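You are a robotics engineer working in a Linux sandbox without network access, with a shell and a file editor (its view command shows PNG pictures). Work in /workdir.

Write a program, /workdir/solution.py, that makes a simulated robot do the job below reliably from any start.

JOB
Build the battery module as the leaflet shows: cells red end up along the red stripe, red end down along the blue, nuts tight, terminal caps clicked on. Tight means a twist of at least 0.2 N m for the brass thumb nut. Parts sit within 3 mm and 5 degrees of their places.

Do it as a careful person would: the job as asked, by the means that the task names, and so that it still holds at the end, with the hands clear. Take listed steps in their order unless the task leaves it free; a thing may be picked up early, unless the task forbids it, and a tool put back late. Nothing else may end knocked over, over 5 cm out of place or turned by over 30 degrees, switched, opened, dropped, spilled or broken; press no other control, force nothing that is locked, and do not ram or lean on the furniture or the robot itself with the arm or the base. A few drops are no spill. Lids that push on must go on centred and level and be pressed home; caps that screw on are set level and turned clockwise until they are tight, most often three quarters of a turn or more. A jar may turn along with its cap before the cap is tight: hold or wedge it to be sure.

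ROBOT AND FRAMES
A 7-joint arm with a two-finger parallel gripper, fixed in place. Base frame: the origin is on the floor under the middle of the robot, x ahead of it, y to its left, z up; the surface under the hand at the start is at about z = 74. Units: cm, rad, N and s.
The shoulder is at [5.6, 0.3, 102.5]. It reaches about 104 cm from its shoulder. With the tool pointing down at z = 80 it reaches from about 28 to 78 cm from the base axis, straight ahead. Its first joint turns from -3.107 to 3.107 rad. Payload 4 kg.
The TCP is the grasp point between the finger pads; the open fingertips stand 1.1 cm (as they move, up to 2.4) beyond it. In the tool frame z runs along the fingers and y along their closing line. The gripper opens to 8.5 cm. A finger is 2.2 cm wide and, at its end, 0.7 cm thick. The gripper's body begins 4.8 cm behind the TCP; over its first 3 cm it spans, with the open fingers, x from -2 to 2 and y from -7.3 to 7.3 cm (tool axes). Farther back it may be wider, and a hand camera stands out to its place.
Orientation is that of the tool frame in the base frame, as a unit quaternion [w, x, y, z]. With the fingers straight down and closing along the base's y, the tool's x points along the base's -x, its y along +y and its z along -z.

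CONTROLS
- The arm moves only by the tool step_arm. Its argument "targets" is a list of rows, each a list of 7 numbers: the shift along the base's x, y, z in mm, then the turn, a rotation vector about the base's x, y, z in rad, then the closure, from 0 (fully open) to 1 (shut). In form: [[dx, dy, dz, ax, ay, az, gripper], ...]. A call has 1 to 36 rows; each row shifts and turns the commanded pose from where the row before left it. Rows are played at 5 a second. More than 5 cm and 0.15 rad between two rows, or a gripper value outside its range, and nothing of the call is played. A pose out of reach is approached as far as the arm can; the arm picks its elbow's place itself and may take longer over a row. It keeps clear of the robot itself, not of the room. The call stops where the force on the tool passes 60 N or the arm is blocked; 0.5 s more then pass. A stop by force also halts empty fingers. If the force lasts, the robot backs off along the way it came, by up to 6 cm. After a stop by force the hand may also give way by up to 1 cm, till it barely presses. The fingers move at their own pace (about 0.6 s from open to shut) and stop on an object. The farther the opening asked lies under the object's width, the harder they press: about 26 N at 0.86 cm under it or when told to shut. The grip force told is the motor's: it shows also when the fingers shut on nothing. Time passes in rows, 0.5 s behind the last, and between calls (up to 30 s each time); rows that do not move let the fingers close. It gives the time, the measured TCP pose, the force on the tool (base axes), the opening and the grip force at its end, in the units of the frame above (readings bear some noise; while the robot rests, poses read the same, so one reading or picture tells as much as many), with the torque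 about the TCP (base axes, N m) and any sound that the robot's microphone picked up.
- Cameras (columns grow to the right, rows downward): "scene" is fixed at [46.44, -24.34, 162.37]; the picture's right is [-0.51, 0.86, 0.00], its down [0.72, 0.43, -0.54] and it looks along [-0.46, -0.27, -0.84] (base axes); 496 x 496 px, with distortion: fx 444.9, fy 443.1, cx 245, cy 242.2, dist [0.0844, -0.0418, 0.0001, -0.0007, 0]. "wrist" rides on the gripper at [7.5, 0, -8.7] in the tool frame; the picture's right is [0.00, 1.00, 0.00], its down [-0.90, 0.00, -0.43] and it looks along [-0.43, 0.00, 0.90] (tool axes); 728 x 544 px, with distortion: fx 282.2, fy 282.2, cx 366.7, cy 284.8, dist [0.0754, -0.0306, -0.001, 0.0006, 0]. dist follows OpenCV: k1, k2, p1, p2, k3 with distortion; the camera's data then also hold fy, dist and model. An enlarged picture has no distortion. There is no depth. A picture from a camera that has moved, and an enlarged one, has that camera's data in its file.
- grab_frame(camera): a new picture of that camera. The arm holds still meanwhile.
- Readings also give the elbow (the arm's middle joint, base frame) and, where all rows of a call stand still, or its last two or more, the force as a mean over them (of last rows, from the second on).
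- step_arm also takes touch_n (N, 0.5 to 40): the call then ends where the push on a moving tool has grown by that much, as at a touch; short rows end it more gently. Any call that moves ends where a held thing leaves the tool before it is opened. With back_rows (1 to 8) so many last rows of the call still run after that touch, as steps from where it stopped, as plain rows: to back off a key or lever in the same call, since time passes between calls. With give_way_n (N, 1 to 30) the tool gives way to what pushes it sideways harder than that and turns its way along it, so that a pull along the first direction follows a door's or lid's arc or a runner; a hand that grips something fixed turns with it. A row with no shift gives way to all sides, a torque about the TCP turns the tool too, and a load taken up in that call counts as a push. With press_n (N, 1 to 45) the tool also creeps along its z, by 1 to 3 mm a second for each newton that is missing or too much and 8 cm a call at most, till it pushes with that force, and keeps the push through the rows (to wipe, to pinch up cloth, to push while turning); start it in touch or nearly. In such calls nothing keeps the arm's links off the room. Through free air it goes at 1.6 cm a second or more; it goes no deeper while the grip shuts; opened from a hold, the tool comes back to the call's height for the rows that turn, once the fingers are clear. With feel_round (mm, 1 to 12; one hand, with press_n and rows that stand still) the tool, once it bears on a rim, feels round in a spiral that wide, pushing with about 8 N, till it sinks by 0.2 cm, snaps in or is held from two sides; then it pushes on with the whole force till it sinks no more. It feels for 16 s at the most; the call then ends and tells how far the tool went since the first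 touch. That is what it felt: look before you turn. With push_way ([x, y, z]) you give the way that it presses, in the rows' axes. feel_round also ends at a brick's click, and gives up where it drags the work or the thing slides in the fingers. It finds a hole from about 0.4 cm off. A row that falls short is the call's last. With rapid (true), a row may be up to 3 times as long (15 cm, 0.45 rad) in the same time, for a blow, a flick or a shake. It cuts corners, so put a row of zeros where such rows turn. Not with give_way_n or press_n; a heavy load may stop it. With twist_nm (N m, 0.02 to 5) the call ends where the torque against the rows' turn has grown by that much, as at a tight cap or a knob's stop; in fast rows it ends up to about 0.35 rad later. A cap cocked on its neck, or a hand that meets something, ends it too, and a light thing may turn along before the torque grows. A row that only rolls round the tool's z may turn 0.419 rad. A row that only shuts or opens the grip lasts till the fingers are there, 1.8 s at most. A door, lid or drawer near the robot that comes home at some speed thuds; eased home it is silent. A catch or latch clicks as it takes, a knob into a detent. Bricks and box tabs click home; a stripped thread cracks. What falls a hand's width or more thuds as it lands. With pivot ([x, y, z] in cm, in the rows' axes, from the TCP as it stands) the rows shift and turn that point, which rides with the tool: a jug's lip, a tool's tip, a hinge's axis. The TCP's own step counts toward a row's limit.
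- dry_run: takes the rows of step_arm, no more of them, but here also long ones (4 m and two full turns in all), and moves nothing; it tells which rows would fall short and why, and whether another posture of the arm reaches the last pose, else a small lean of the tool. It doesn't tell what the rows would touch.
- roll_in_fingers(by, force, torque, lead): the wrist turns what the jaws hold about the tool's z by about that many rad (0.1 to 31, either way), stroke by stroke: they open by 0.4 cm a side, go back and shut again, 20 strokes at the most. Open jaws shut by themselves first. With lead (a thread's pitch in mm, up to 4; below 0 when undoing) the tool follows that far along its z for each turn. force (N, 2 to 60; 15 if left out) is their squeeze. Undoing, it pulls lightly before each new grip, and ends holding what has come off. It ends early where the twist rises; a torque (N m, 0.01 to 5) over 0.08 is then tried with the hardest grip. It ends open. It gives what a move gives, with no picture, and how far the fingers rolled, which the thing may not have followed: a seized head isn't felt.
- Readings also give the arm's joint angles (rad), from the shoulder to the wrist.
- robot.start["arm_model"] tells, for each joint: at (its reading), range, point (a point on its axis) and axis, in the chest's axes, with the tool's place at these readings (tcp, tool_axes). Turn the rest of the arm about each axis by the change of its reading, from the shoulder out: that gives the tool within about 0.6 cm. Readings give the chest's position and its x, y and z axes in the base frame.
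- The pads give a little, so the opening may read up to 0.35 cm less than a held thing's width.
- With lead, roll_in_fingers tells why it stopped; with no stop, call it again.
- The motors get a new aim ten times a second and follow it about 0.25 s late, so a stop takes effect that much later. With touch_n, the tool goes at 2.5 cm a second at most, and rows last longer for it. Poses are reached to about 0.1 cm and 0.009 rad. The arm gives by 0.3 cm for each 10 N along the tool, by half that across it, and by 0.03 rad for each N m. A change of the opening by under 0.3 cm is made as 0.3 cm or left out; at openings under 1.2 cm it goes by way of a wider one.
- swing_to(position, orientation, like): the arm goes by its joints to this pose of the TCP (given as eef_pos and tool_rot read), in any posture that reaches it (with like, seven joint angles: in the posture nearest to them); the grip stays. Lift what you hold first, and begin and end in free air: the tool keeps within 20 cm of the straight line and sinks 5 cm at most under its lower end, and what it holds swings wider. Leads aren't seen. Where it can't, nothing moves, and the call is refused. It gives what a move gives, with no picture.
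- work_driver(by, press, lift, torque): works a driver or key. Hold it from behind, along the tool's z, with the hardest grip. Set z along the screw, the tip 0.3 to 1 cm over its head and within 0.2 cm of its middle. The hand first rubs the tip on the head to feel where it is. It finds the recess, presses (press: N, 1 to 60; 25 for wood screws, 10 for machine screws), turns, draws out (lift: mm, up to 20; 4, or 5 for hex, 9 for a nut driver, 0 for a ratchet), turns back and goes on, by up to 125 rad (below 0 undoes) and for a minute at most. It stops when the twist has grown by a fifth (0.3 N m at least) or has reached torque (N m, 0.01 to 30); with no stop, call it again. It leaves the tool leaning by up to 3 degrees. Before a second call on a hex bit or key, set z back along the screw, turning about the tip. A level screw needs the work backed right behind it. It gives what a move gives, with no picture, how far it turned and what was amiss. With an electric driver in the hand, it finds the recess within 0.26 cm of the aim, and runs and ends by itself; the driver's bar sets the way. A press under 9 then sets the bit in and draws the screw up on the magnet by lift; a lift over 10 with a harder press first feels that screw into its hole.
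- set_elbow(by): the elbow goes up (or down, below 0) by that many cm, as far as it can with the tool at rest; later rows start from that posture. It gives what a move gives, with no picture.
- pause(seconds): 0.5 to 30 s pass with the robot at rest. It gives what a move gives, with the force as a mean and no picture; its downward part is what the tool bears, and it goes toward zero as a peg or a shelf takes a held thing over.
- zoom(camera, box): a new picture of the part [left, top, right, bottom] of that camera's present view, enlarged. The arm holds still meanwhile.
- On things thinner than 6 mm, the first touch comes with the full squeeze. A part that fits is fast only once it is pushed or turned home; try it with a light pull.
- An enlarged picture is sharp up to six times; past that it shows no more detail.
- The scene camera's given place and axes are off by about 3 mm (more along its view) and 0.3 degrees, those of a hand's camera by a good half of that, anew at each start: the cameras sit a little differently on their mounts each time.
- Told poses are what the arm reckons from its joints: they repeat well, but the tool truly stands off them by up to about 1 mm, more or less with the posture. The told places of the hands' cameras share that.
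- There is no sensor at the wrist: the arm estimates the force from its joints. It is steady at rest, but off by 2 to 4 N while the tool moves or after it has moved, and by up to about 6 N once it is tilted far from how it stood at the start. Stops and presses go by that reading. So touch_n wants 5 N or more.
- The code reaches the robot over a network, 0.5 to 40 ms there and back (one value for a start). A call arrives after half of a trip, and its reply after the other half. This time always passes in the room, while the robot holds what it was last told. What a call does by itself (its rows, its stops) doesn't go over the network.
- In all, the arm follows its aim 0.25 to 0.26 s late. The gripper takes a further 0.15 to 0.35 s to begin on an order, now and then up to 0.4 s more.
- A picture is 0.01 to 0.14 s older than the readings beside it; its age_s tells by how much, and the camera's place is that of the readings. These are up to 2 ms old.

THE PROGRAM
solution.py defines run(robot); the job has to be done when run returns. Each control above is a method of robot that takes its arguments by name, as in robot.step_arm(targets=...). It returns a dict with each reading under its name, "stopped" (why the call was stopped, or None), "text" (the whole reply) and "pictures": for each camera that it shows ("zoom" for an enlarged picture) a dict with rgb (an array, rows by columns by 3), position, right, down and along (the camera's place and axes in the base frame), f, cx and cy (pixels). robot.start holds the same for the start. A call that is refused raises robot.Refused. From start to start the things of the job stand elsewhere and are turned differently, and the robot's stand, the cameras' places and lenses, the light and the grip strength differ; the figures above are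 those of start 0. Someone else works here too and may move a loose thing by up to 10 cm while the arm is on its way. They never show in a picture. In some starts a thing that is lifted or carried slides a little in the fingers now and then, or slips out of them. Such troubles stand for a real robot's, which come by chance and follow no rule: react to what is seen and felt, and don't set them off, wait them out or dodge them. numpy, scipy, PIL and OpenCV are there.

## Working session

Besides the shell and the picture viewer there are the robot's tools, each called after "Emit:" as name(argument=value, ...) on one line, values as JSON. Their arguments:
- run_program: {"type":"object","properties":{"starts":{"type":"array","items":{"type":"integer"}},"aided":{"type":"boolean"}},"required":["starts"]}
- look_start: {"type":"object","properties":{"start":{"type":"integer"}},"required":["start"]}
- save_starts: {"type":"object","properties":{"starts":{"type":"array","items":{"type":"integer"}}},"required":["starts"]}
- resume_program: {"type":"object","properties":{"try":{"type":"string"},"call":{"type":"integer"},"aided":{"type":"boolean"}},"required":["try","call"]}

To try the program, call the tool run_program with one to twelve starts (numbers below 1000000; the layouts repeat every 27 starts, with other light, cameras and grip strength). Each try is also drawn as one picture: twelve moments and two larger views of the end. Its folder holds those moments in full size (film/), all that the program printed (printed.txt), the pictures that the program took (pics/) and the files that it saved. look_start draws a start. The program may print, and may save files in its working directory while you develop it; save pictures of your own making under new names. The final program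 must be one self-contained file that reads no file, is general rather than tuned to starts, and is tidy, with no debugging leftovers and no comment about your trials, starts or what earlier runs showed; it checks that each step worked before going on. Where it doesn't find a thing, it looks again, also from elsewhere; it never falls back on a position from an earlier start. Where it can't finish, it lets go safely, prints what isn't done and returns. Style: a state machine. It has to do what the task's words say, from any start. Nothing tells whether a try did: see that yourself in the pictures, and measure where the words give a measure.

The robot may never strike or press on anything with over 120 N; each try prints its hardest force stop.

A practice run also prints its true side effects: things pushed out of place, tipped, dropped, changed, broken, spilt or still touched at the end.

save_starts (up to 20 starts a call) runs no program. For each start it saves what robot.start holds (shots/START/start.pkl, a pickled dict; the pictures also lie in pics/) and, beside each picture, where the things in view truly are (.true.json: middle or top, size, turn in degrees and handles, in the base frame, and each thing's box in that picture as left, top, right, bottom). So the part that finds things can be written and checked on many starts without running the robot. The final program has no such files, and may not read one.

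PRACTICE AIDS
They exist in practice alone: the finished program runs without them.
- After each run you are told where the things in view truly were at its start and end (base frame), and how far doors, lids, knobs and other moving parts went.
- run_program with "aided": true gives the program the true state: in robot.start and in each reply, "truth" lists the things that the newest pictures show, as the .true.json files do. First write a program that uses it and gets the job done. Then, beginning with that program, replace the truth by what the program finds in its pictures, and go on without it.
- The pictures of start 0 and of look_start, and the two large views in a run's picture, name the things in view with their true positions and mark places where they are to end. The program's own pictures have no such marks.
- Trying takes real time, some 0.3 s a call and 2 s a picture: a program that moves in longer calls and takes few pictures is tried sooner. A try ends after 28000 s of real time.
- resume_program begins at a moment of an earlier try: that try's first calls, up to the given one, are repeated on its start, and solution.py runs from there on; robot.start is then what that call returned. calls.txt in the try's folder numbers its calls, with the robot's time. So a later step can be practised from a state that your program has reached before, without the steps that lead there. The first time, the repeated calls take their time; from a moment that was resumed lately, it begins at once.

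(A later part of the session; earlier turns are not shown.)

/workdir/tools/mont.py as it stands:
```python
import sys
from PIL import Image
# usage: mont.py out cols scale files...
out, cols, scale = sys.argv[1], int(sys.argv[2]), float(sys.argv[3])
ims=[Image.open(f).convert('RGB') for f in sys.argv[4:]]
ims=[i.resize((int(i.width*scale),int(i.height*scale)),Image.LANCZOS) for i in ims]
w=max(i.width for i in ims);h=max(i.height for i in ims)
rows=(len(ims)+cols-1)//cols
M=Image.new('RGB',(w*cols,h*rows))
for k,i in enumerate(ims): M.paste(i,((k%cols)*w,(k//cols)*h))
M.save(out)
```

```bash
cd /workdir && python tools/mont.py out/m.png 2 1.0 runs/019_start55/v0258.jpg runs/019_start55/v0261.jpg runs/019_start55/v0267.jpg runs/019_start55/v0282.jpg; cat src/40_world.py
```

```text
# ---------------------------------------------------------------- what lies where

SHOULDER = np.array([6.0, 0.0, 102.5])
OWN_SPACE = 45.0            # radius round the shoulder in which nothing stands but the table
TABLE_TOP = Solids.box((-200, -200, TABLE - 20), (200, 200, TABLE))
SEARCH_ORDER = (['leaflet'], ['base'], ['frame', 'clamp'], ['tray'], ['cell'], ['cooler', 'bar'], ['nut'],
                ['red cap'], ['rack'], ['black cap'])


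def reach_of(point):
    return float(np.hypot(point[0] - SHOULDER[0], point[1] - SHOULDER[1]))


def bearing_of(point):
    return float(np.arctan2(point[1] - SHOULDER[1], point[0] - SHOULDER[0]))


def outward(point):
    return unit((point - SHOULDER) * (1, 1, 0))


def convincing(colour, fit):
    return colour > 0.65 and fit.support > 0.3 and colour + fit.support > 1.28


def levelled(kind, T):
    """The pose turned about the part's middle until it lies flat on its nearest side."""
    down = -T[2, :3]
    sides = [*np.eye(3), *-np.eye(3)] if kind.span else [UP, -UP, unit(down * (1, 1, 0))]
    levelling = turn(shortest_turn(T[:3, :3] @ max(sides, key=down.dot), -UP))
    return kind.centred(carry(T, kind.middle), levelling @ T[:3, :3])


def oddness(kind, T):
    """Penalty on the match of a part that does not lie flat."""
    return 0.2 * (lean_between(T, levelled(kind, T)) > 0.08)


def rested(kind, T, eye, solids):
    """The pose moved along the line of sight until the part rests on the table or on a solid; or None."""
    skin = carry(T, kind.shape.skin)
    skin = np.vstack([skin[::len(skin) // 60 + 1], skin[np.argsort(skin[:, 2])[:8]]])
    shifts = np.outer(np.arange(-5, 5, 0.1), unit(carry(T, kind.middle) - eye))
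    gaps, above = ((solids + TABLE_TOP).gap(skin + shifts[:, None] + UP * rise, 0.5) for rise in (0.0, 0.3))
    borne = ((gaps < 0.04) & (above > 0.04)).any(1)
    landings = shifts[1:][borne[1:] & ~borne[:-1] & (gaps[1:].min(1) > -0.35)]
    return shifted(T, min(landings, key=np.linalg.norm)) if len(landings) else None


@dataclass(eq=False)
class Thing:
    name: str
    pose: np.ndarray
    warmth: float = 0.0         # how coppery it has looked
    merit: float = 0.0          # how well it matched when last seen
    sharpness: float = 0.0      # pixels per cm of the picture that it was last measured in
    showing: float = 0.0        # how well it matches in the newest picture
    askew: bool = False         # it is in none of its usual resting poses
    sure: bool = True           # its attitude is beyond doubt

    @property
    def kind(self):
        return KINDS[self.name]

    @property
    def solids(self):
        return self.kind.shape.solids.moved(self.pose)

    @property
    def skin(self):
        return carry(self.pose, self.kind.shape.skin)

    @property
    def middle(self):
        return carry(self.pose, self.kind.middle)


class Ground:
    """A map of the table's top, in squares of 1 cm. Walls and clutter lie outside of what it knows."""
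    CORNER = np.array([-80, -85])

    def __init__(self):
        self.grid = lattice(np.arange(175) + self.CORNER[0], np.arange(171) + self.CORNER[1], TABLE).reshape(171, 175, 3)
        self.bare = np.zeros(self.grid.shape[:2], bool)
        self.inland = self.beyond = None

    @staticmethod
    def depths(mask):
        return cv2.distanceTransform(mask.astype(np.uint8), cv2.DIST_L2, 5)

    def update(self, view, solids):
        pixels = view.project(self.grid)
        seen = view.lookup(view.clear & ~view.cover(solids, 0.8), pixels)
        seen &= np.linalg.norm(self.grid[..., :2] - view.eye[:2], axis=2) < 1.3 * (view.eye[2] - TABLE)
        self.bare[seen] = view.lookup(cv2.dilate(view.colours['table'], np.ones((3, 3))), pixels)[seen] > 0.4
        top = (self.bare | (solids.gap(self.grid, 3.0) < 3.0)).astype(np.uint8)
        top = cv2.morphologyEx(top, cv2.MORPH_CLOSE, np.ones((11, 11), np.uint8)) > 0
        self.inland = self.depths(top)
        self.beyond = self.depths(~top & (np.linalg.norm(self.grid[..., :2] - SHOULDER[:2], axis=2) > OWN_SPACE))

    def values(self, image, points):
        x, y = np.clip(np.rint(np.reshape(points, (-1, 3))[:, :2] - self.CORNER), 0, (174, 170)).astype(int).T
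        return image[y, x]

    def margin(self, points):
        """How far the points are from the edge of the known table top."""
        return self.values(self.inland, points)

    def overhang(self, points):
        """How far the points stand out over what is not known to be free."""
        return float(self.values(self.beyond, points).max())

    def bare_spots(self, vacated):
        """Places on the table, and the radius of bare table round each; the vacated solids count as gone."""
        room = self.depths(self.bare | (vacated.gap(self.grid, 3.0) < 2.0))
        return self.grid[room > 2], room[room > 2]


class World:
    """The things on the table, kept up to date from pictures."""

    def __init__(self):
        self.ground = Ground()
        self.things = []            # all that is on the table, the base included
        self.mounted = []           # parts of the module, with poses in the base's frame
        self.held = None
        self.astray = {}            # kinds that are sought in every attitude, each with poses to try first
        self.mirages = []           # places at which a stray part only seemed to be

    def all(self, name):
        return [thing for thing in self.things if thing.name == name]

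    def one(self, name):
        return next(iter(self.all(name)), None)

    def expected(self, name):
        """How many things of a kind should be on the table."""
        return KINDS[name].count - sum(thing.name == name for thing in self.mounted + [self.held] if thing)

    def missing(self, name):
        return max(0, self.expected(name) - len(self.all(name)))

    def unsure(self):
        return [thing for thing in self.things if not thing.sure]

    def lose(self, name, hints=()):
        """From now on, a part of this kind may lie anywhere and in any attitude."""
        self.astray[name], self.mirages = list(itertools.product(hints, (0.4, 1.5))), []

    def drop(self, things):
        self.things = [thing for thing in self.things if thing not in things]

    def shape_of(self, thing):
        """The thing's shape; that of the base includes what is mounted on it."""
        if thing.name != 'base' or not self.mounted:
            return thing.kind.shape
        shape = Shape()
        shape.include(thing.kind.shape, np.eye(4))
        for part in self.mounted:
            shape.include(part.kind.shape, part.pose)
        return shape

    def pieces(self):
        """All things and mounted parts, each where it is in the room."""
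        parts = [Thing(part.name, base.pose @ part.pose) for base in self.all('base') for part in self.mounted]
        return self.things + parts + ([self.held] if self.held else [])

    def solids(self, but=()):
        return sum((piece.solids for piece in self.pieces() if piece not in but), Solids())

    def surroundings(self, thing):
        """The solids of all that is not the thing, or mounted on it."""
        others = self.things + [self.held] if thing.name == 'base' else self.pieces()
        return sum((other.solids for other in others if other and other is not thing), Solids())

    # ---- one thing

    def measure(self, view, thing, slack, blockers, either_way=True):
        """Fits a thing near its pose. It rests on the table, unless it is askew or on the rack."""
        starts = [thing.pose] + ([thing.pose @ at(yaw=np.pi)] if thing.name == 'bar' and either_way else [])
        if thing.askew:
            fits = [fit for start in starts for fit in self.fits_askew(view, thing.kind, start, slack, blockers)]
            return max(fits, key=lambda fit: fit.support - oddness(thing.kind, fit.pose), default=Fit(thing.pose, 0, 1))
        spin = min(0.1, 0.4 * slack / thing.kind.radius ** 0.5) if thing.kind.span else 0
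        if thing.name in ('frame', 'clamp'):
            sigma = [slack, slack, slack, 0.25 * slack, 0.15 * slack, spin]
        else:
            sigma = [slack, slack, 0, 0, 0, 0.2 * slack if abs(thing.pose[2, 2]) < 0.5 else spin]
        fits = [fit_edges(view, self.shape_of(thing), start, np.array(sigma), blockers) for start in starts]
        return max(fits, key=lambda fit: fit.support)

    @staticmethod
    def fits_askew(view, kind, start, slack, blockers):
        """Fits of a part lying flat and leaning. One picture tells its distance badly; what it rests on does."""
        spin = 0.5 * min(slack, 0.5) / kind.shape.solids.halves.max() ** 0.5
        free = fit_edges(view, kind.shape, start, np.array([0.5 * slack, 0.5 * slack, 1.4 * slack, spin, spin, spin]),
                         blockers, axes=view.axes_toward(start[:3, 3]))
        if free.support < 0.3:
            yield free
            return
        for T, lean in ((levelled(kind, start), 0.01), (levelled(kind, free.pose), 0.01), (free.pose, spin / 2)):
            T = rested(kind, T, view.eye, blockers)
            if T is not None:
                yield fit_edges(view, kind.shape, T, np.array([0.15, 0.15, 0.03, lean, lean, spin]), blockers)

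    @staticmethod
    def note_warmth(view, bar, T):
        spots = view.project(carry(T, bar.kind.shape.patches[0][1]))
        warmth = view.lookup(view.colours['warmth'], spots)[view.lookup(view.clear, spots)]
        if len(warmth) > 8:
            bar.warmth = max(bar.warmth, float(np.percentile(warmth, 70)))

    def telling(self, view, thing):
        """Mask of the pixels in which no other known thing has the colour of this one."""
        others = [piece for piece in self.pieces() if piece is not thing]
        patches = [(carry(other.pose, points), colour in HUES[thing.name]) for other in others
                   for colour, points, beside in other.kind.shape.patches if not beside and 'not ' not in colour]
        alike = np.zeros(view.clear.shape, np.uint8)
        margin = lattice((-0.6, 0.6), (-0.6, 0.6), (-0.8, 0.1))
        for points, matches in sorted(patches, key=lambda patch: round(patch[0][:, 2].mean(), 1)):
            view.fill(alike, (points[:, None] + margin * matches).reshape(-1, 3), matches)
        twins = sum((other.solids for other in others if other.name in (thing.name, 'leaflet')), Solids())
        return view.clear & (alike == 0) & ~view.cover(twins, 0.1)

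    def judge(self, view, thing, T, known=None):
        """Colour score of a thing at a pose, and the share of it that is in sight."""
        others = self.solids(but=[thing])
        if known is None:
            known = self.telling(view, thing) if thing.askew else view.clear & ~view.cover(others, 0.1)
        hue = HUES[thing.name][0] if thing.askew else None
        (score,), (share,) = colour_score(view, thing.kind.shape, T, known, hue, others)
        return score, share

    def confirm(self, view, thing):
        """Measures a thing anew. True: it is there; False: it is gone; None: the picture leaves a doubt."""
        score, share = self.judge(view, thing, thing.pose)
        thing.showing = 0.0
        if share < 0.35:
            return None
        fit = self.measure(view, thing, 0.35, self.surroundings(thing), either_way=not thing.askew)
        fitted, _ = self.judge(view, thing, fit.pose)
        sharpness = view.sharpness(thing.middle) * fit.share
        if convincing(fitted, fit):
            if thing.name == 'bar':
                self.note_warmth(view, thing, fit.pose)
            thing.showing = fitted + fit.support + 0.4 * share
            thing.merit = max(thing.merit, thing.showing)
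            moved = distance(fit.pose[:3, 3], thing.pose[:3, 3]) > 0.4 and fitted > score + 0.05
            if moved or sharpness > 0.7 * thing.sharpness:
                thing.pose, thing.sharpness = fit.pose, sharpness
            return True if fit.support > 0.72 or thing.name in ('cell', 'base') else None
        colour, telling = max(score, fitted), sharpness > min(10.0, 0.7 * thing.sharpness)
        gone = colour < 0.3 or (telling and fit.support < 0.7 and (colour < 0.5 or fit.support < 0.25))
        return False if share > 0.5 and gone else None

    def plausible(self, thing):
        if thing.name == 'leaflet':
            return reach_of(thing.pose[:3, 3]) > 65 and thing.pose[:3, 1] @ outward(thing.pose[:3, 3]) > 0.8
        if thing.name in self.astray and any(distance(thing.middle, place) < 1.5 for place in self.mirages):
            return False
        twins = [other for other in self.pieces() if other.name == thing.name]
        return not thing.askew or all(distance(thing.middle, twin.middle) > 1.3 for twin in twins)

    def accept(self, view, thing, fit, known=None):
        """Rates a newly fitted thing. Tells whether it matches well enough."""
        thing.pose = fit.pose
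        if fit.support < 0.3 or not self.plausible(thing):
            return False
        score, share = self.judge(view, thing, fit.pose, known)
        thing.merit = score + fit.support + 0.4 * share - thing.askew * (0.1 + oddness(thing.kind, fit.pose))
        thing.sharpness, thing.showing = view.sharpness(thing.middle) * fit.share, fit.support
        if thing.name == 'bar':
            self.note_warmth(view, thing, fit.pose)
        return convincing(score, fit) and share > (0.25 if thing.name in ('leaflet', 'rack') else 0.45)

    # ---- the whole picture

    @staticmethod
    def table_region(view):
        """Mask of the table top within the arm's working range."""
        table = ((view.colours['table'] > 0.6) & view.clear).astype(np.uint8)
        table = cv2.morphologyEx(table, cv2.MORPH_OPEN, np.ones((9, 9), np.uint8))
        region = np.zeros_like(table)
        if table.any():
            cv2.fillConvexPoly(region, cv2.convexHull(cv2.findNonZero(table)), 1)
        v, u = np.nonzero(region)
        region[v, u] = np.linalg.norm(view.on_plane(np.c_[u, v], TABLE)[:, :2] - SHOULDER[:2], axis=1) < 104
        return (region > 0) & view.clear

    def seek(self, view, name, region):
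        """Things in their usual resting poses that match where the picture shows something unknown."""
        kind, tray, solids = KINDS[name], self.one('tray'), self.solids()
        known = view.clear & ~view.cover(solids, 0.1)
        starts = [start for rest in kind.rests
                  for start in proposals(view, kind, rest, region & known, known, 2 * self.missing(name) + 1)]
        if name == 'cell' and tray:
            holes = [tray.pose @ at(x, y, 0.4) for x, y in TRAY_HOLES]
            starts = [start for start in starts if tray.solids.gap(carry(start, UP * 3.25) - UP * 2) > 0]
            starts += [hole @ rest for hole in holes for rest in (UPRIGHT, RED_END_DOWN)
                       if all(distance(cell.middle[:2], hole[:2, 3]) > 1.5 for cell in self.all('cell'))]
        things = [Thing(name, start, sure=name not in self.astray) for start in starts]
        return [thing for thing in things
                if self.accept(view, thing, self.measure(view, thing, 0.8 if name == 'frame' else 0.25, solids), known)]

    def seek_strays(self, view, name, region, hints, close=False):
        """Parts of a kind that match in any attitude, also on top of other things. A hint is a pose and its slack."""
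        solids, known = self.solids(), self.telling(view, Thing(name, np.eye(4)))
        starts = stray_proposals(view, KINDS[name], HUES[name][0], solids, region, known, 24 if close else 6, close)
        found = []
        for start, slack in [*itertools.product(starts, [0.5]), *hints]:
            thing = Thing(name, start, askew=True, sure=False)
            thing.pose = self.measure(view, thing, slack, solids).pose
            if self.accept(view, thing, self.measure(view, thing, 0.3, solids, either_way=False), known):
                found.append(thing)
        return [thing for thing in found if colour_score(view, thing.kind.shape, thing.pose, known)[1] > 0.3]

    @staticmethod
    def same_place(view, a, b):
        if a.name == b.name == 'cell' and not (a.askew or b.askew):
            return distance(a.middle, b.middle) < 1.6
        covers = view.cover(a.solids), view.cover(b.solids)
        return (covers[0] & covers[1]).sum() > 0.4 * min(covers[0].sum(), covers[1].sum())

    def admit(self, view, old, new):
        """Takes in the best matches, as far as there are such parts and each has a place of its own."""
        kept = []
        for thing in sorted(old + new, key=lambda thing: -thing.merit):
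            rivals = [other for other in kept if thing in new or other in new]
            if self.missing(thing.name) and not any(self.same_place(view, thing, other) for other in rivals):
                kept.append(thing)
                self.things.append(thing)

    def update(self, view):
        """Checks what is known against a picture and takes in what is new.

        Things that the picture leaves in doubt compete with what is found in it.
        """
        doubted = []
        for thing in list(self.things):
            there = self.confirm(view, thing)
            if there is False:
                self.things.remove(thing)
            elif there is None and not (thing.askew and thing.sure):
                doubted.append(thing)
        region = self.table_region(view)
        for names in SEARCH_ORDER:
            old = [thing for thing in doubted if thing.name in names]
            self.drop(old)
            new = [thing for name in filter(self.expected, names) for thing in self.seek(view, name, region)]
            for thing in old:
                near = [other for other in new if other.name == thing.name and distance(other.middle, thing.middle) < 14]
                thing.merit -= 0.3 if any(other.merit > thing.showing + 0.1 for other in near) else 0.01
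                for other in near:
                    if distance(other.middle, thing.middle) < 1.5 and other.pose[:3, 2] @ thing.pose[:3, 2] > 0.9:
                        other.warmth, other.sure = max(other.warmth, thing.warmth), thing.sure
            old += [thing for thing in self.things if thing.name in names]
            self.drop(old)
            self.admit(view, old, new)
        for name, hints in list(self.astray.items()):
            old = [thing for thing in self.all(name) if not thing.sure]
            if old or self.missing(name):
                self.drop(old)
                self.admit(view, old, self.seek_strays(view, name, region, hints))
            elif not any(thing.askew for thing in self.all(name)):
                del self.astray[name]
        self.ground.update(view, self.solids())

    def pinpoint(self, view, thing):
        """Settles in an enlarged picture how an unsure part lies, or that it is not there."""
        self.things.remove(thing)
        attitudes = [UPRIGHT, RED_END_DOWN] + [at(yaw=yaw) @ on_side(0) for yaw in np.arange(12) * np.pi / 6]
        lying = [rested(thing.kind, thing.kind.centred(thing.middle, T[:3, :3]), view.eye, self.solids())
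                 for T in attitudes if not thing.kind.span]
        hints = [(T, 0.4) for T in [thing.pose] + lying if T is not None] + self.astray.get(thing.name, [])
        found = self.seek(view, thing.name, view.clear) + self.seek_strays(view, thing.name, view.clear, hints, True)
        best = max(found, key=lambda other: other.merit, default=None)
        if best and best.showing > 0.45:
            best.sure, best.warmth = True, max(best.warmth, thing.warmth)
            self.things.append(best)
        else:
            self.mirages.append(thing.middle)
```

View /workdir/out/m.png

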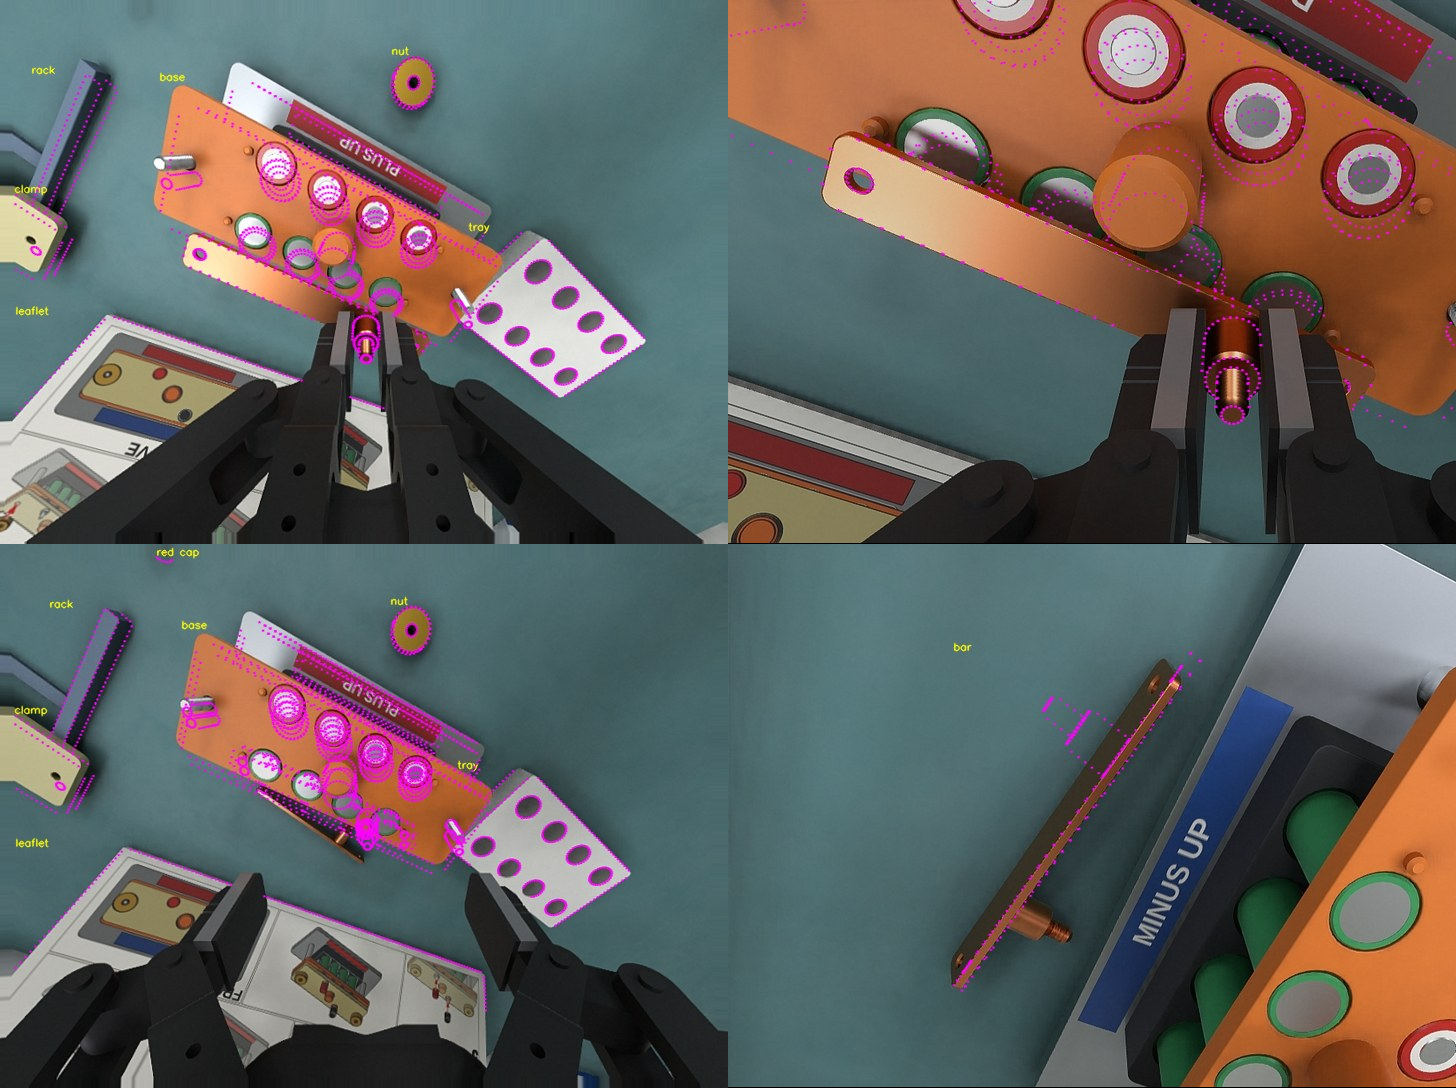

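```bash
cd /workdir && cat dev/replay.py dev/t_pin.py; cat src/30_vision.py
```

```text
import pickle,json,glob,numpy as np
from PIL import Image
def states(run):
    f=open(f'{run}/state.pkl','rb'); out={}
    while True:
        try: s=pickle.load(f)
        except EOFError: return out
        out[s['n']]=s
def pics(run):
    """call number (as in the log) -> picture file stem"""
    st=sorted(states(run)); fs=sorted((f for f in glob.glob(f'{run}/pics/*.json') if not f.split('/')[-1].startswith('000')),key=lambda f:int(f.split('/')[-1].split('_')[0]))
    fs=fs[-len(st):] if len(fs)>=len(st) else fs
    return {n:f[:-5] for n,f in zip(st,fs)}
def view(S,run,n,_c={}):
    if run not in _c: _c[run]=(states(run),pics(run))
    st,ps=_c[run]; s=st[n]; p=json.load(open(ps[n]+'.json')); p['rgb']=np.array(Image.open(ps[n]+'.png').convert('RGB'))
    v=S.View(p,s['corr'],S.hand_in_sight(s['w']).moved(s['tool']),s.get('balance',S.NEUTRAL))
    w=S.World(); w.astray={k:[h if isinstance(h,tuple) else (h,.4) for h in v] for k,v in s.get('astray',{}).items()}; w.things=[S.Thing(a,T,wa,m,sh,0,*f) for (a,T,m,wa,sh),f in zip(s['things'],s.get('flags',[(False,True)]*99))]; w.mounted=[S.Thing(a,T) for a,T in s['mounted']]
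    if s['held']: w.held=S.Thing(s['held'],s['tool']@s['in_hand'])
    return v,w,s
def job(S,snap):
    s=pickle.load(open(snap,'rb')); j=S.Job.__new__(S.Job); j.world=w=S.World(); j.arm=type('A',(),dict(pose=S.pose(axes=S.pointing_down(0)))); j.planner=S.Planner(w,j.arm)
    w.things=[S.Thing(**t) for t in s['things']]; w.mounted=[S.Thing(**t) for t in s['mounted']]; w.astray=s.get('astray',{})
    j.ready=True; j.steps=[x for x in S.leaflet_steps(w.one('base').pose) if x.label in s['left']]
    g=w.ground; un=lambda k: np.unpackbits(s[k])[:g.bare.size].reshape(g.bare.shape)>0
    if 'top' in s:
        g.bare=un('bare'); top=un('top'); g.inland=g.depths(top); g.beyond=g.depths(~top&(np.linalg.norm(g.grid[...,:2]-S.SHOULDER[:2],axis=2)>S.OWN_SPACE))
    else:
        run=snap.rsplit('/',1)[0]
        for n in sorted(states(run))[:3]: g.update(view(S,run,n)[0],w.solids())
    return j
"""t_pin.py RUN NAME n...: pinpoint again on logged close-ups"""
import sys; sys.path.insert(0,'/workdir/dev')
from lib import *; import replay as R
S=load(); run='/workdir/runs/'+sys.argv[1]; name=sys.argv[2]; ims=[]
for n in map(int,sys.argv[3:]):
    v,w,s=R.view(S,run,n); th=[t for t in w.things if t.name==name and not t.sure][0]; t0=time.time()
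    acc=S.World.accept; L=[]
    def accept(self,view,thing,fit,known=None):
        ok=acc(self,view,thing,fit,known); L.append((thing.merit,ok,thing,fit)); return ok
    S.World.accept=accept; old=list(w.things); w.pinpoint(v,th); S.World.accept=acc
    new=[t for t in w.things if t not in old]
    print(n,'%.1fs'%(time.time()-t0),len(L),'cands; was',th.middle.round(1))
    for m,ok,t,f in sorted(L,key=lambda x:-x[0])[:int(os.environ.get('K',3))]: print('    ','*' if t in new else ' ',ok,t.middle.round(2),'z',t.pose[:3,2].round(2),'askew',t.askew,'merit %.2f sup %.2f'%(m,f.support))
    im=overlay(S,v,[(t.name,t.kind.shape,t.pose) for t in new]); 
    if os.environ.get('MASK'): k=w.telling(v,new[0] if new else th); im[~k]=im[~k]*0.5+(0,0,110)
    ims.append(cv2.resize(im,None,fx=.53,fy=.53,interpolation=cv2.INTER_AREA))
while len(ims)%4: ims.append(ims[0]*0)
cv2.imwrite('/workdir/out/m.png',np.vstack([np.hstack(ims[i:i+4]) for i in range(0,len(ims),4)])[...,::-1])


# ---------------------------------------------------------------- pictures

NEUTRAL = (0.0, 0.0, 130.0)     # colour cast toward red and toward blue, and the table's brightness


def colour_maps(rgb, valid, balance):
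    """For each colour name, how well each pixel matches it (0 to 1).

    The table's teal serves as the reference for colour cast and brightness; where little of it
    shows, the given balance does. Overexposed pixels match every colour that may have burnt out.
    """
    red, green, blue = np.moveaxis(cv2.GaussianBlur(rgb, (0, 0), 0.6) + 6, -1, 0)
    burnt_red, burnt = ramp(red, 250, 257), ramp(np.minimum(red, green), 250, 257)
    warm, cold = np.log(red / green), np.log(blue / green)
    table = valid & (np.abs(warm + 0.3) < 0.15) & (np.abs(cold + 0.02) < 0.12) & (green > 60)
    level = balance[2]
    if table.mean() > 0.15:
        balance = np.median(warm[table]) + 0.28, np.median(cold[table]) + 0.015, np.median(green[table])
        share, total = (cv2.resize(cv2.GaussianBlur(image[::4, ::4].astype(np.float32), (0, 0), 7), green.shape[::-1])
                        for image in (table, table * green))
        level = (total + 0.02 * balance[2]) / (share + 0.02)
    warm, cold = warm - balance[0], cold - balance[1]
    light = np.log(green / level)
    grey = ramp(warm, -0.19, -0.11) * ramp(warm, 0.25, 0.15) * ramp(cold, -0.2, -0.12) * ramp(cold, 0.16, 0.09)
    teal = ramp(warm, -0.1, -0.17) * ramp(warm, -0.75, -0.6) * ramp(cold, -0.17, -0.1) * ramp(cold, 0.12, 0.06)
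    maps = {
        'table': teal * ramp(light, -0.9, -0.55) * ramp(light, 0.45, 0.3),
        'green': ramp(cold, -0.08, -0.17) * ramp(warm, -0.1, -0.22),
        'red': ramp(warm, 0.12, 0.3) * ramp(cold + 0.2 * warm, -0.25, -0.12),
        'orange': ramp(warm + 0.15 * (burnt_red - burnt), 0.1, 0.22) * ramp(cold + 0.2 * warm, -0.08, -0.2),
        'yellow': ramp(cold, -0.08, -0.15) * ramp(warm + 0.4 * cold, 0.12, 0.04) * ramp(warm, -0.2, -0.1),
        'blue': ramp(cold, 0.03, 0.09),
        'dark': np.maximum(grey * ramp(light, -0.05, -0.25), ramp(light, -0.4, -0.65) * ramp(warm, 0.3, 0.2)
                           * ramp(np.abs(cold), 0.25, 0.15)),
        'metal': np.maximum(grey * ramp(light, -0.6, -0.35), ramp(light, 0.25, 0.4) * ramp(cold, -0.16, -0.1)),
        'paper': ramp(warm, -0.09, -0.03) * ramp(light, -0.15, 0.1),
    }
    maps['brass'] = maps['yellow'] * ramp(cold, -0.38, -0.5)
    maps['yellow'] = np.maximum(maps['yellow'], burnt)
    for name in ('metal', 'paper'):
        maps[name] = np.maximum(maps[name], burnt * ramp(cold, -0.2, -0.12))
    maps['ground'] = np.maximum(maps['table'], maps['blue'] * ramp(cold, 0.5, 0.4))
    maps['cell'] = np.maximum(maps['green'], maps['red'])
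    maps['bar'] = np.maximum(maps['metal'], ramp(warm, 0.0, 0.08) * ramp(cold + 0.2 * warm, 0.05, 0.0))
    return Colours(maps, warmth=warm - cold, balance=balance)


class Colours(dict):
    """Colour maps that also answer to names like 'not red' and 'metal or blue'."""

    def __missing__(self, name):
        if name.startswith('not '):
            self[name] = 1 - self[name[4:]]
        else:
            first, second = name.split(' or ')
            self[name] = np.maximum(self[first], self[second])
        return self[name]


class View:
    """A picture without distortion, and the pose of its camera."""

    def __init__(self, picture, correction=np.eye(4), hand=Solids(), balance=NEUTRAL):
        rgb = np.asarray(picture['rgb'], np.float32)
        self.height, self.width = rgb.shape[:2]
        self.focal, self.centre = float(picture['f']), np.array([picture['cx'], picture['cy']], float)
        self.valid = np.ones(rgb.shape[:2], bool)
        if 'dist' in picture:
            lens, ideal = (np.array([[self.focal, 0, self.centre[0]], [0, fy, self.centre[1]], [0, 0, 1]])
                           for fy in (picture['fy'], self.focal))
            u, v = cv2.initUndistortRectifyMap(lens, np.array(picture['dist'], float), None, ideal,
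                                               (self.width, self.height), cv2.CV_32FC1)
            rgb = np.clip(cv2.remap(rgb, u, v, cv2.INTER_CUBIC, borderMode=cv2.BORDER_REPLICATE), 0, 255)
            self.valid = (u > 0) & (v > 0) & (u < self.width - 1) & (v < self.height - 1)
        left, _, right = np.linalg.svd(np.column_stack([picture[k] for k in ('right', 'down', 'along')]))
        self.told = pose(picture['position'], left @ right)
        self.pose = self.told @ correction
        self.hand, self.balance = hand, balance
        self.rgb = rgb
        self.smooth = cv2.GaussianBlur(rgb, (0, 0), 0.7)

    @property
    def eye(self):
        return self.pose[:3, 3]

    def colours(self):
        return colour_maps(self.rgb, self.valid, self.balance)

    def clear(self):
        """Mask of the pixels that show something other than the hand."""
        v, u = np.mgrid[1.5:self.height + 1.5:4, 1.5:self.width + 1.5:4]
        ends = self.eye + 40 * self.rays(np.c_[u.ravel(), v.ravel()])
        hidden = self.hand.crossed(self.eye, ends, 0.15).reshape(u.shape)
        return self.valid & ~hidden.repeat(4, 0).repeat(4, 1)[:self.height, :self.width]

    def axes_toward(self, point):
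        """Axes whose z runs along the line of sight to a point."""
        return turn(shortest_turn(self.pose[:3, 2], point - self.eye)) @ self.pose[:3, :3]

    def project(self, points):
        local = (np.asarray(points) - self.eye) @ self.pose[:3, :3]
        return self.focal * local[..., :2] / np.maximum(local[..., 2:], 0.05) + self.centre

    def rays(self, pixels):
        return unit(np.c_[(pixels - self.centre) / self.focal, np.ones(len(pixels))] @ self.pose[:3, :3].T)

    def on_plane(self, pixels, z):
        rays = self.rays(pixels)
        return self.eye + rays * (z - self.eye[2]) / np.minimum(rays[:, 2:], -0.05)

    def lookup(self, image, pixels):
        """Values of an image at the pixels; zero outside the picture."""
        u, v = np.moveaxis(np.rint(pixels).astype(int), -1, 0)
        inside = (u >= 1) & (v >= 1) & (u < self.width - 1) & (v < self.height - 1)
        return image[v * inside, u * inside] * inside

    def sharpness(self, point):
        """Pixels per cm of the table's plane at a point."""
        return self.focal * abs(self.eye[2] - point[2]) / distance(self.eye, point) ** 2

    def fill(self, mask, corners, value):
        """Paints the outline of a convex body into a mask."""
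        if np.max((corners - self.eye) @ self.pose[:3, 2]) > 1:
            pixels = np.clip(self.project(corners), -20000, 20000).astype(np.int32)
            cv2.fillConvexPoly(mask, cv2.convexHull(pixels), int(value))

    def cover(self, solids, grow=0.0):
        """Mask of the pixels that the solids cover."""
        mask = np.zeros((self.height, self.width), np.uint8)
        for corners in solids.hulls(grow):
            self.fill(mask, corners, 1)
        return mask > 0


# ---------------------------------------------------------------- finding by colour

def colour_score(view, shape, poses, known, hue=None, blockers=None):
    """How well the shape's colours match at each pose (0 to 1), and the share that is in sight.

    Pixels outside the mask known speak neither for nor against a pose. With a hue, the part may lie
    on anything: its first patch has to show that hue, and its surroundings must not. With blockers,
    the part's own spots count wherever those do not hide them.
    """
    poses = np.reshape(poses, (-1, 4, 4))
    spots = shape.spots
    own = np.concatenate([[not beside] * len(points) for _, points, beside in shape.patches])
    telling = own & np.concatenate([['not ' not in colour] * len(points) for colour, points, _ in shape.patches])
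    scores, shares = [], []
    for batch in np.array_split(poses, len(poses) // 2000 + 1):
        middle = batch[:, :3, :3] @ spots.mean(0) + batch[:, :3, 3]
        toward_eye = np.einsum('hji,hj->hi', batch[:, :3, :3], view.eye - middle)
        shown = shape.sight[np.argmax(toward_eye @ DIRECTIONS.T, axis=1)]
        places = spots @ batch[:, :3, :3].transpose(0, 2, 1) + batch[:, None, :3, 3]
        pixels = view.project(places)
        seen = view.lookup(known, pixels)
        if blockers is not None:
            hidden = (blockers + view.hand).crossed(places.reshape(-1, 3), view.eye).reshape(seen.shape)
            seen = np.where(own, view.lookup(view.valid, pixels) & ~hidden, seen)
        seen &= shown
        logs, weights, first = 0.0, 1e-6, 0
        for colour, points, beside in shape.patches:
            if hue and (beside or not first):
                colour = 'not ' * beside + hue
            part = slice(first, first + len(points))
            first += len(points)
            count, hidden = seen[:, part].sum(1), (shown[:, part] & ~seen[:, part]).sum(1)
            matched = (view.lookup(view.colours[colour], pixels[:, part]) * seen[:, part]).sum(1)
            weight = np.minimum(count + 0.3 * hidden, 4) / 4
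            logs = logs + weight * np.log(0.03 + (matched + 0.15 * hidden + 0.05) / (count + 0.3 * hidden + 0.1))
            weights = weights + weight
        scores.append(np.exp(logs / weights) * (shown[:, telling].sum(1) >= 4))
        shares.append(seen[:, telling].sum(1) / np.maximum(shown[:, telling].sum(1), 4))
    return np.concatenate(scores), np.concatenate(shares)


def nudged(T, deltas, pivot, axes):
    """The pose after each delta: a shift and a turn about the pivot, both in the given axes."""
    deltas = np.reshape(deltas, (-1, 6))
    turns = turn(deltas[:, 3:] @ axes.T)
    poses = np.tile(np.eye(4), (len(deltas), 1, 1))
    poses[:, :3, :3] = turns @ T[:3, :3]
    poses[:, :3, 3] = turns @ (T[:3, 3] - pivot) + pivot + deltas[:, :3] @ axes.T
    return poses


RANDOM = np.random.default_rng(1)


def climb(view, shape, T, sigma, known, hue=None, axes=np.eye(3)):
    """Improves a pose's colour score by a shrinking random search."""
    pivot = carry(T, shape.spots.mean(0))
    mean, sigma = np.zeros(6), np.array(sigma, float)
    for _ in range(4):
        deltas = mean + sigma * RANDOM.standard_normal((150, 6))
        scores, _ = colour_score(view, shape, nudged(T, deltas, pivot, axes), known, hue)
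        best = deltas[np.argsort(-scores)[:15]]
        mean, sigma = best.mean(0), best.std(0) + 0.15 * sigma
    return nudged(T, mean, pivot, axes)[0]


def seed_places(view, mask, heights, pitch):
    """Where the pixels of a mask lie on planes at these heights, thinned out and shuffled."""
    v, u = np.nonzero(mask)
    places = np.vstack([view.on_plane(np.c_[u, v], z)[:, :2] for z in heights])
    return RANDOM.permutation(np.unique(np.rint(places / pitch), axis=0) * pitch)


def proposals(view, kind, rest, region, known, most):
    """The best-scoring places of a kind of part in one resting pose, within a region of the picture."""
    colour, heights = kind.seed
    span = kind.span if abs(rest[2, 2]) > 0.9 else 2 * np.pi
    yaws = np.arange(0, span, 0.12 if kind.radius > 2 else 0.25) if span else [0.0]
    seeds = region & (view.colours[colour] > 0.5)
    places = seed_places(view, seeds, TABLE + np.array(heights), kind.pitch)[:60000 // len(yaws)]
    if not len(places):
        return []
    middle = carry(rest, kind.shape.spots.mean(0)) * (kind.radius < 2) * (1, 1, 0)
    poses = np.repeat([at(z=TABLE, yaw=yaw) @ shifted(rest, -middle) for yaw in yaws], len(places), axis=0)
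    places = np.tile(places, (len(yaws), 1))
    poses[:, :2, 3] += places
    scores, _ = colour_score(view, kind.shape, poses, known)
    sigma, found = (kind.pitch, kind.pitch, 0, 0, 0, 0.08 if span else 0), []
    while len(found) < most and scores.max() > 0.45:
        best = np.argmax(scores)
        found.append(climb(view, kind.shape, poses[best], sigma, known))
        scores[np.linalg.norm(places - places[best], axis=1) < max(1.5, 0.7 * kind.radius)] = 0
    return found


def stray_proposals(view, kind, hue, solids, region, known, most, variety):
    """The best-scoring poses of a part that may lie in any attitude, on the table or on the solids.

    With variety, several attitudes are proposed for the same place.
    """
    places = seed_places(view, region & known & (view.colours[hue] > 0.5), [TABLE], kind.pitch)[:1200]
    if not len(places):
        return []
    feet = np.c_[places, np.full(len(places), TABLE)]
    slopes, heights = (view.eye - feet) / (view.eye[2] - TABLE), np.arange(0, 12, 0.25)
    gaps = np.minimum(solids.gap(feet[:, None] + slopes[:, None] * heights[:, None], 1.5), heights)
    middle, halves = kind.middle, kind.shape.solids.halves[0]
    free = (gaps >= halves.min() - 0.1) & (np.minimum.accumulate(gaps[:, ::-1], axis=1)[:, ::-1] >= 0)
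    rays, levels = np.nonzero(free[:, 1:] & ~free[:, :-1])
    if not len(rays):
        return []
    count = min(50000, 1000 * len(rays))
    pick = RANDOM.integers(len(rays), size=count)
    angles = RANDOM.normal(0, (10, 0.25, 0.35), (count, 3)) + np.outer(RANDOM.integers(4, size=count), UP * np.pi / 2)
    poses = np.tile(np.eye(4), (count, 1, 1))
    poses[:, :3, :3] = Rotation.from_euler('ZYX', angles).as_matrix()
    drop = -(poses[:, 2, :3] @ (np.vstack(kind.shape.solids.hulls()) - middle).T).min(1)
    height = np.maximum(heights[levels[pick] + 1] + RANDOM.random(count) * (drop - halves.min()), drop)
    middles = feet[rays[pick]] + slopes[rays[pick]] * height[:, None]
    poses[:, :3, 3] = middles - poses[:, :3, :3] @ middle
    scores, _ = colour_score(view, kind.shape, poses, known, hue)
    sigma, found = np.array([0.7 * kind.pitch] * 2 + [0.3] + [0.25 / halves.max() ** 0.5] * 3), []
    while len(found) < most and scores.max() > 0.5:
        best = np.argmax(scores)
        found.append(climb(view, kind.shape, poses[best], sigma, known, hue, view.axes_toward(middles[best])))
        near = np.linalg.norm(middles - middles[best], axis=1) < max(1.2, 0.5 * halves.max())
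        agreement = (poses[:, :3, :3] * poses[best, :3, :3]).sum(1)[:, 0 if kind.span else 2:]
        scores[near & (agreement.min(1) > (0.9 if variety else -2))] = 0
    return found


# ---------------------------------------------------------------- measuring by edges

@dataclass
class Fit:
    pose: np.ndarray
    support: float = 0.0        # share of the edges in sight that lie on an edge of the picture
    share: float = 0.0          # share of the edges that are in sight
    matches: tuple = ()         # points of the shape, their pixels, normals and weights


def edges_in_sight(view, shape, T, blockers):
    edges = shape.edges_from(carry(inverse(T), view.eye))
    edges = edges[~shape.solids.moved(T).crossed(carry(T, edges[:, :3]), view.eye)]
    points = carry(T, edges[:, :3])
    seen = view.lookup(view.valid, view.project(points)) & ~(blockers + view.hand).crossed(points, view.eye)
    return edges[seen], edges[seen, 6].sum() / max(edges[:, 6].sum(), 1e-6)


def edge_profiles(view, pixels, normals, reach):
    """Strength of the picture's edges across each model edge, at offsets up to reach."""
    step = max(0.5, reach / 24)
    lag = max(1, int(round(0.75 / step)))
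    offsets = np.arange(-int(reach / step) - lag, int(reach / step) + lag + 1) * step
    lines = pixels[:, None] + offsets[:, None] * normals[:, None]
    along = normals[:, None, ::-1] * (1, -1)
    colours = np.mean([cv2.remap(view.smooth, (lines + k * along).astype(np.float32), None, cv2.INTER_LINEAR,
                                 borderMode=cv2.BORDER_REPLICATE) for k in (-1.5, 0, 1.5)], axis=0)
    change = np.linalg.norm(colours[:, 2 * lag:] - colours[:, :-2 * lag], axis=2)
    level = colours.mean((1, 2))[:, None]
    return offsets[lag:-lag], change / (level + 40)


def edge_peaks(offsets, strength):
    """Offset and merit (0 to 1) of every peak in the profiles."""
    before, here, after = strength[:, :-2], strength[:, 1:-1], strength[:, 2:]
    part = 0.5 * (before - after) / np.minimum(before - 2 * here + after, -1e-9)
    merit = here ** 2 / (here ** 2 + 0.07 ** 2) * (here >= before) * (here > after)
    merit *= np.sqrt(here / (strength.max(1, keepdims=True) + 1e-9))
    return offsets[1:-1] + np.clip(part, -1, 1) * (offsets[1] - offsets[0]), merit


def best_jump(offsets, strength, slopes, weights, sigma):
    """The delta that brings most edges onto edges of the picture, by a shrinking random search."""
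    merit = (strength ** 2 / (strength ** 2 + 0.2 ** 2)).astype(np.float32)
    step, rows = offsets[1] - offsets[0], np.arange(len(strength))
    mean, scatter = np.zeros(6), sigma.copy()
    for count, blur in ((1500, 2.5), (500, 2.0), (300, 1.2), (200, 0.8)):
        soft = cv2.GaussianBlur(merit, (15, 1), blur)
        deltas = mean + scatter * RANDOM.standard_normal((count, 6))
        columns = np.clip(np.rint((deltas @ slopes.T - offsets[0]) / step).astype(int), 0, len(offsets) - 1)
        scores = soft[rows, columns] @ weights / weights.sum() - 0.002 * ((deltas / sigma) ** 2).sum(1)
        best = deltas[np.argsort(-scores)[:8]]
        mean, scatter = best[:3].mean(0), 0.7 * best.std(0) + 0.1 * scatter
    return mean


def fit_edges(view, shape, start, sigma, blockers=Solids(), pivot=None, axes=np.eye(3)):
    """Fits a shape's edges to the picture. sigma tells how uncertain the start is in each delta."""
    sigma = np.maximum(sigma, 1e-4)
    pivot = carry(start, shape.edges[:, :3].mean(0)) if pivot is None else pivot
    delta = np.zeros(6)
    for reach in (None, 7.0, 4.0, 3.0):
        T = nudged(start, delta, pivot, axes)[0]
        edges, share = edges_in_sight(view, shape, T, blockers)
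        if len(edges) < 12:
            return Fit(start)
        points, weights = carry(T, edges[:, :3]), edges[:, 6]
        pixels = view.project(points)
        normals = unit(view.project(points + 0.01 * edges[:, 3:6] @ T[:3, :3].T) - pixels)[:, ::-1] * (-1, 1)
        probes = nudged(start, delta + 1e-3 * np.eye(6), pivot, axes)
        slopes = np.column_stack([((view.project(carry(probe, edges[:, :3])) - pixels) * normals).sum(1) * 1e3
                                  for probe in probes])
        if reach is None:
            reach = 2.5 * np.percentile(np.linalg.norm(slopes * sigma, axis=1), 80)
            if reach > 3:
                delta = best_jump(*edge_profiles(view, pixels, normals, min(reach + 2, 150)), slopes, weights, sigma)
            continue
        peaks, merit = edge_peaks(*edge_profiles(view, pixels, normals, reach))
        step = np.zeros(6)
        for width in np.linspace(reach / 2.5, reach / 4, 4):
            belief = merit * np.exp(-0.5 * ((peaks - (slopes @ step)[:, None]) / width) ** 2)
            total = belief.sum(1)
            aim, trust = (belief * peaks).sum(1) / (total + 1e-9), weights * total / (total + 0.15)
            weighted = slopes * (trust * min(1.0, 40 / weights.sum()) / 0.2)[:, None]
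            step = np.linalg.solve(weighted.T @ slopes + np.diag(sigma ** -2.0), weighted.T @ aim - delta / sigma ** 2)
        delta = delta + step
    near = (merit * (np.abs(peaks - (slopes @ step)[:, None]) < 1.3)).max(1)
    return Fit(nudged(start, delta, pivot, axes)[0], float(near @ weights / weights.sum()), share,
               (edges[:, :3], pixels + aim[:, None] * normals, normals, trust))


def calibrate(views, fits):
    """The wrist camera's offset from its told place, and the pose of the standing thing that all views show."""
    start = at(*fits[0].pose[:2, 3], TABLE, yaw_of(fits[0].pose))
    sigma = np.array([0.25, 0.25, 0.25, 0.004, 0.004, 0.004, 5, 5, 0.02, 0.002, 0.002, 1])

    def unpack(x):
        return pose(x[:3], turn(x[3:6])), nudged(start, x[6:], start[:3, 3], np.eye(3))[0]

    def misfit(x):
        correction, T = unpack(x)
        errors = [x / sigma]
        for view, fit in zip(views, fits):
            points, pixels, normals, trust = fit.matches
            view.pose = view.told @ correction
            errors.append(((view.project(carry(T, points)) - pixels) * normals).sum(1) * np.sqrt(trust) * 0.6)
        return np.concatenate(errors)

    return unpack(least_squares(misfit, np.zeros(12), x_scale=sigma, loss='soft_l1').x)
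```

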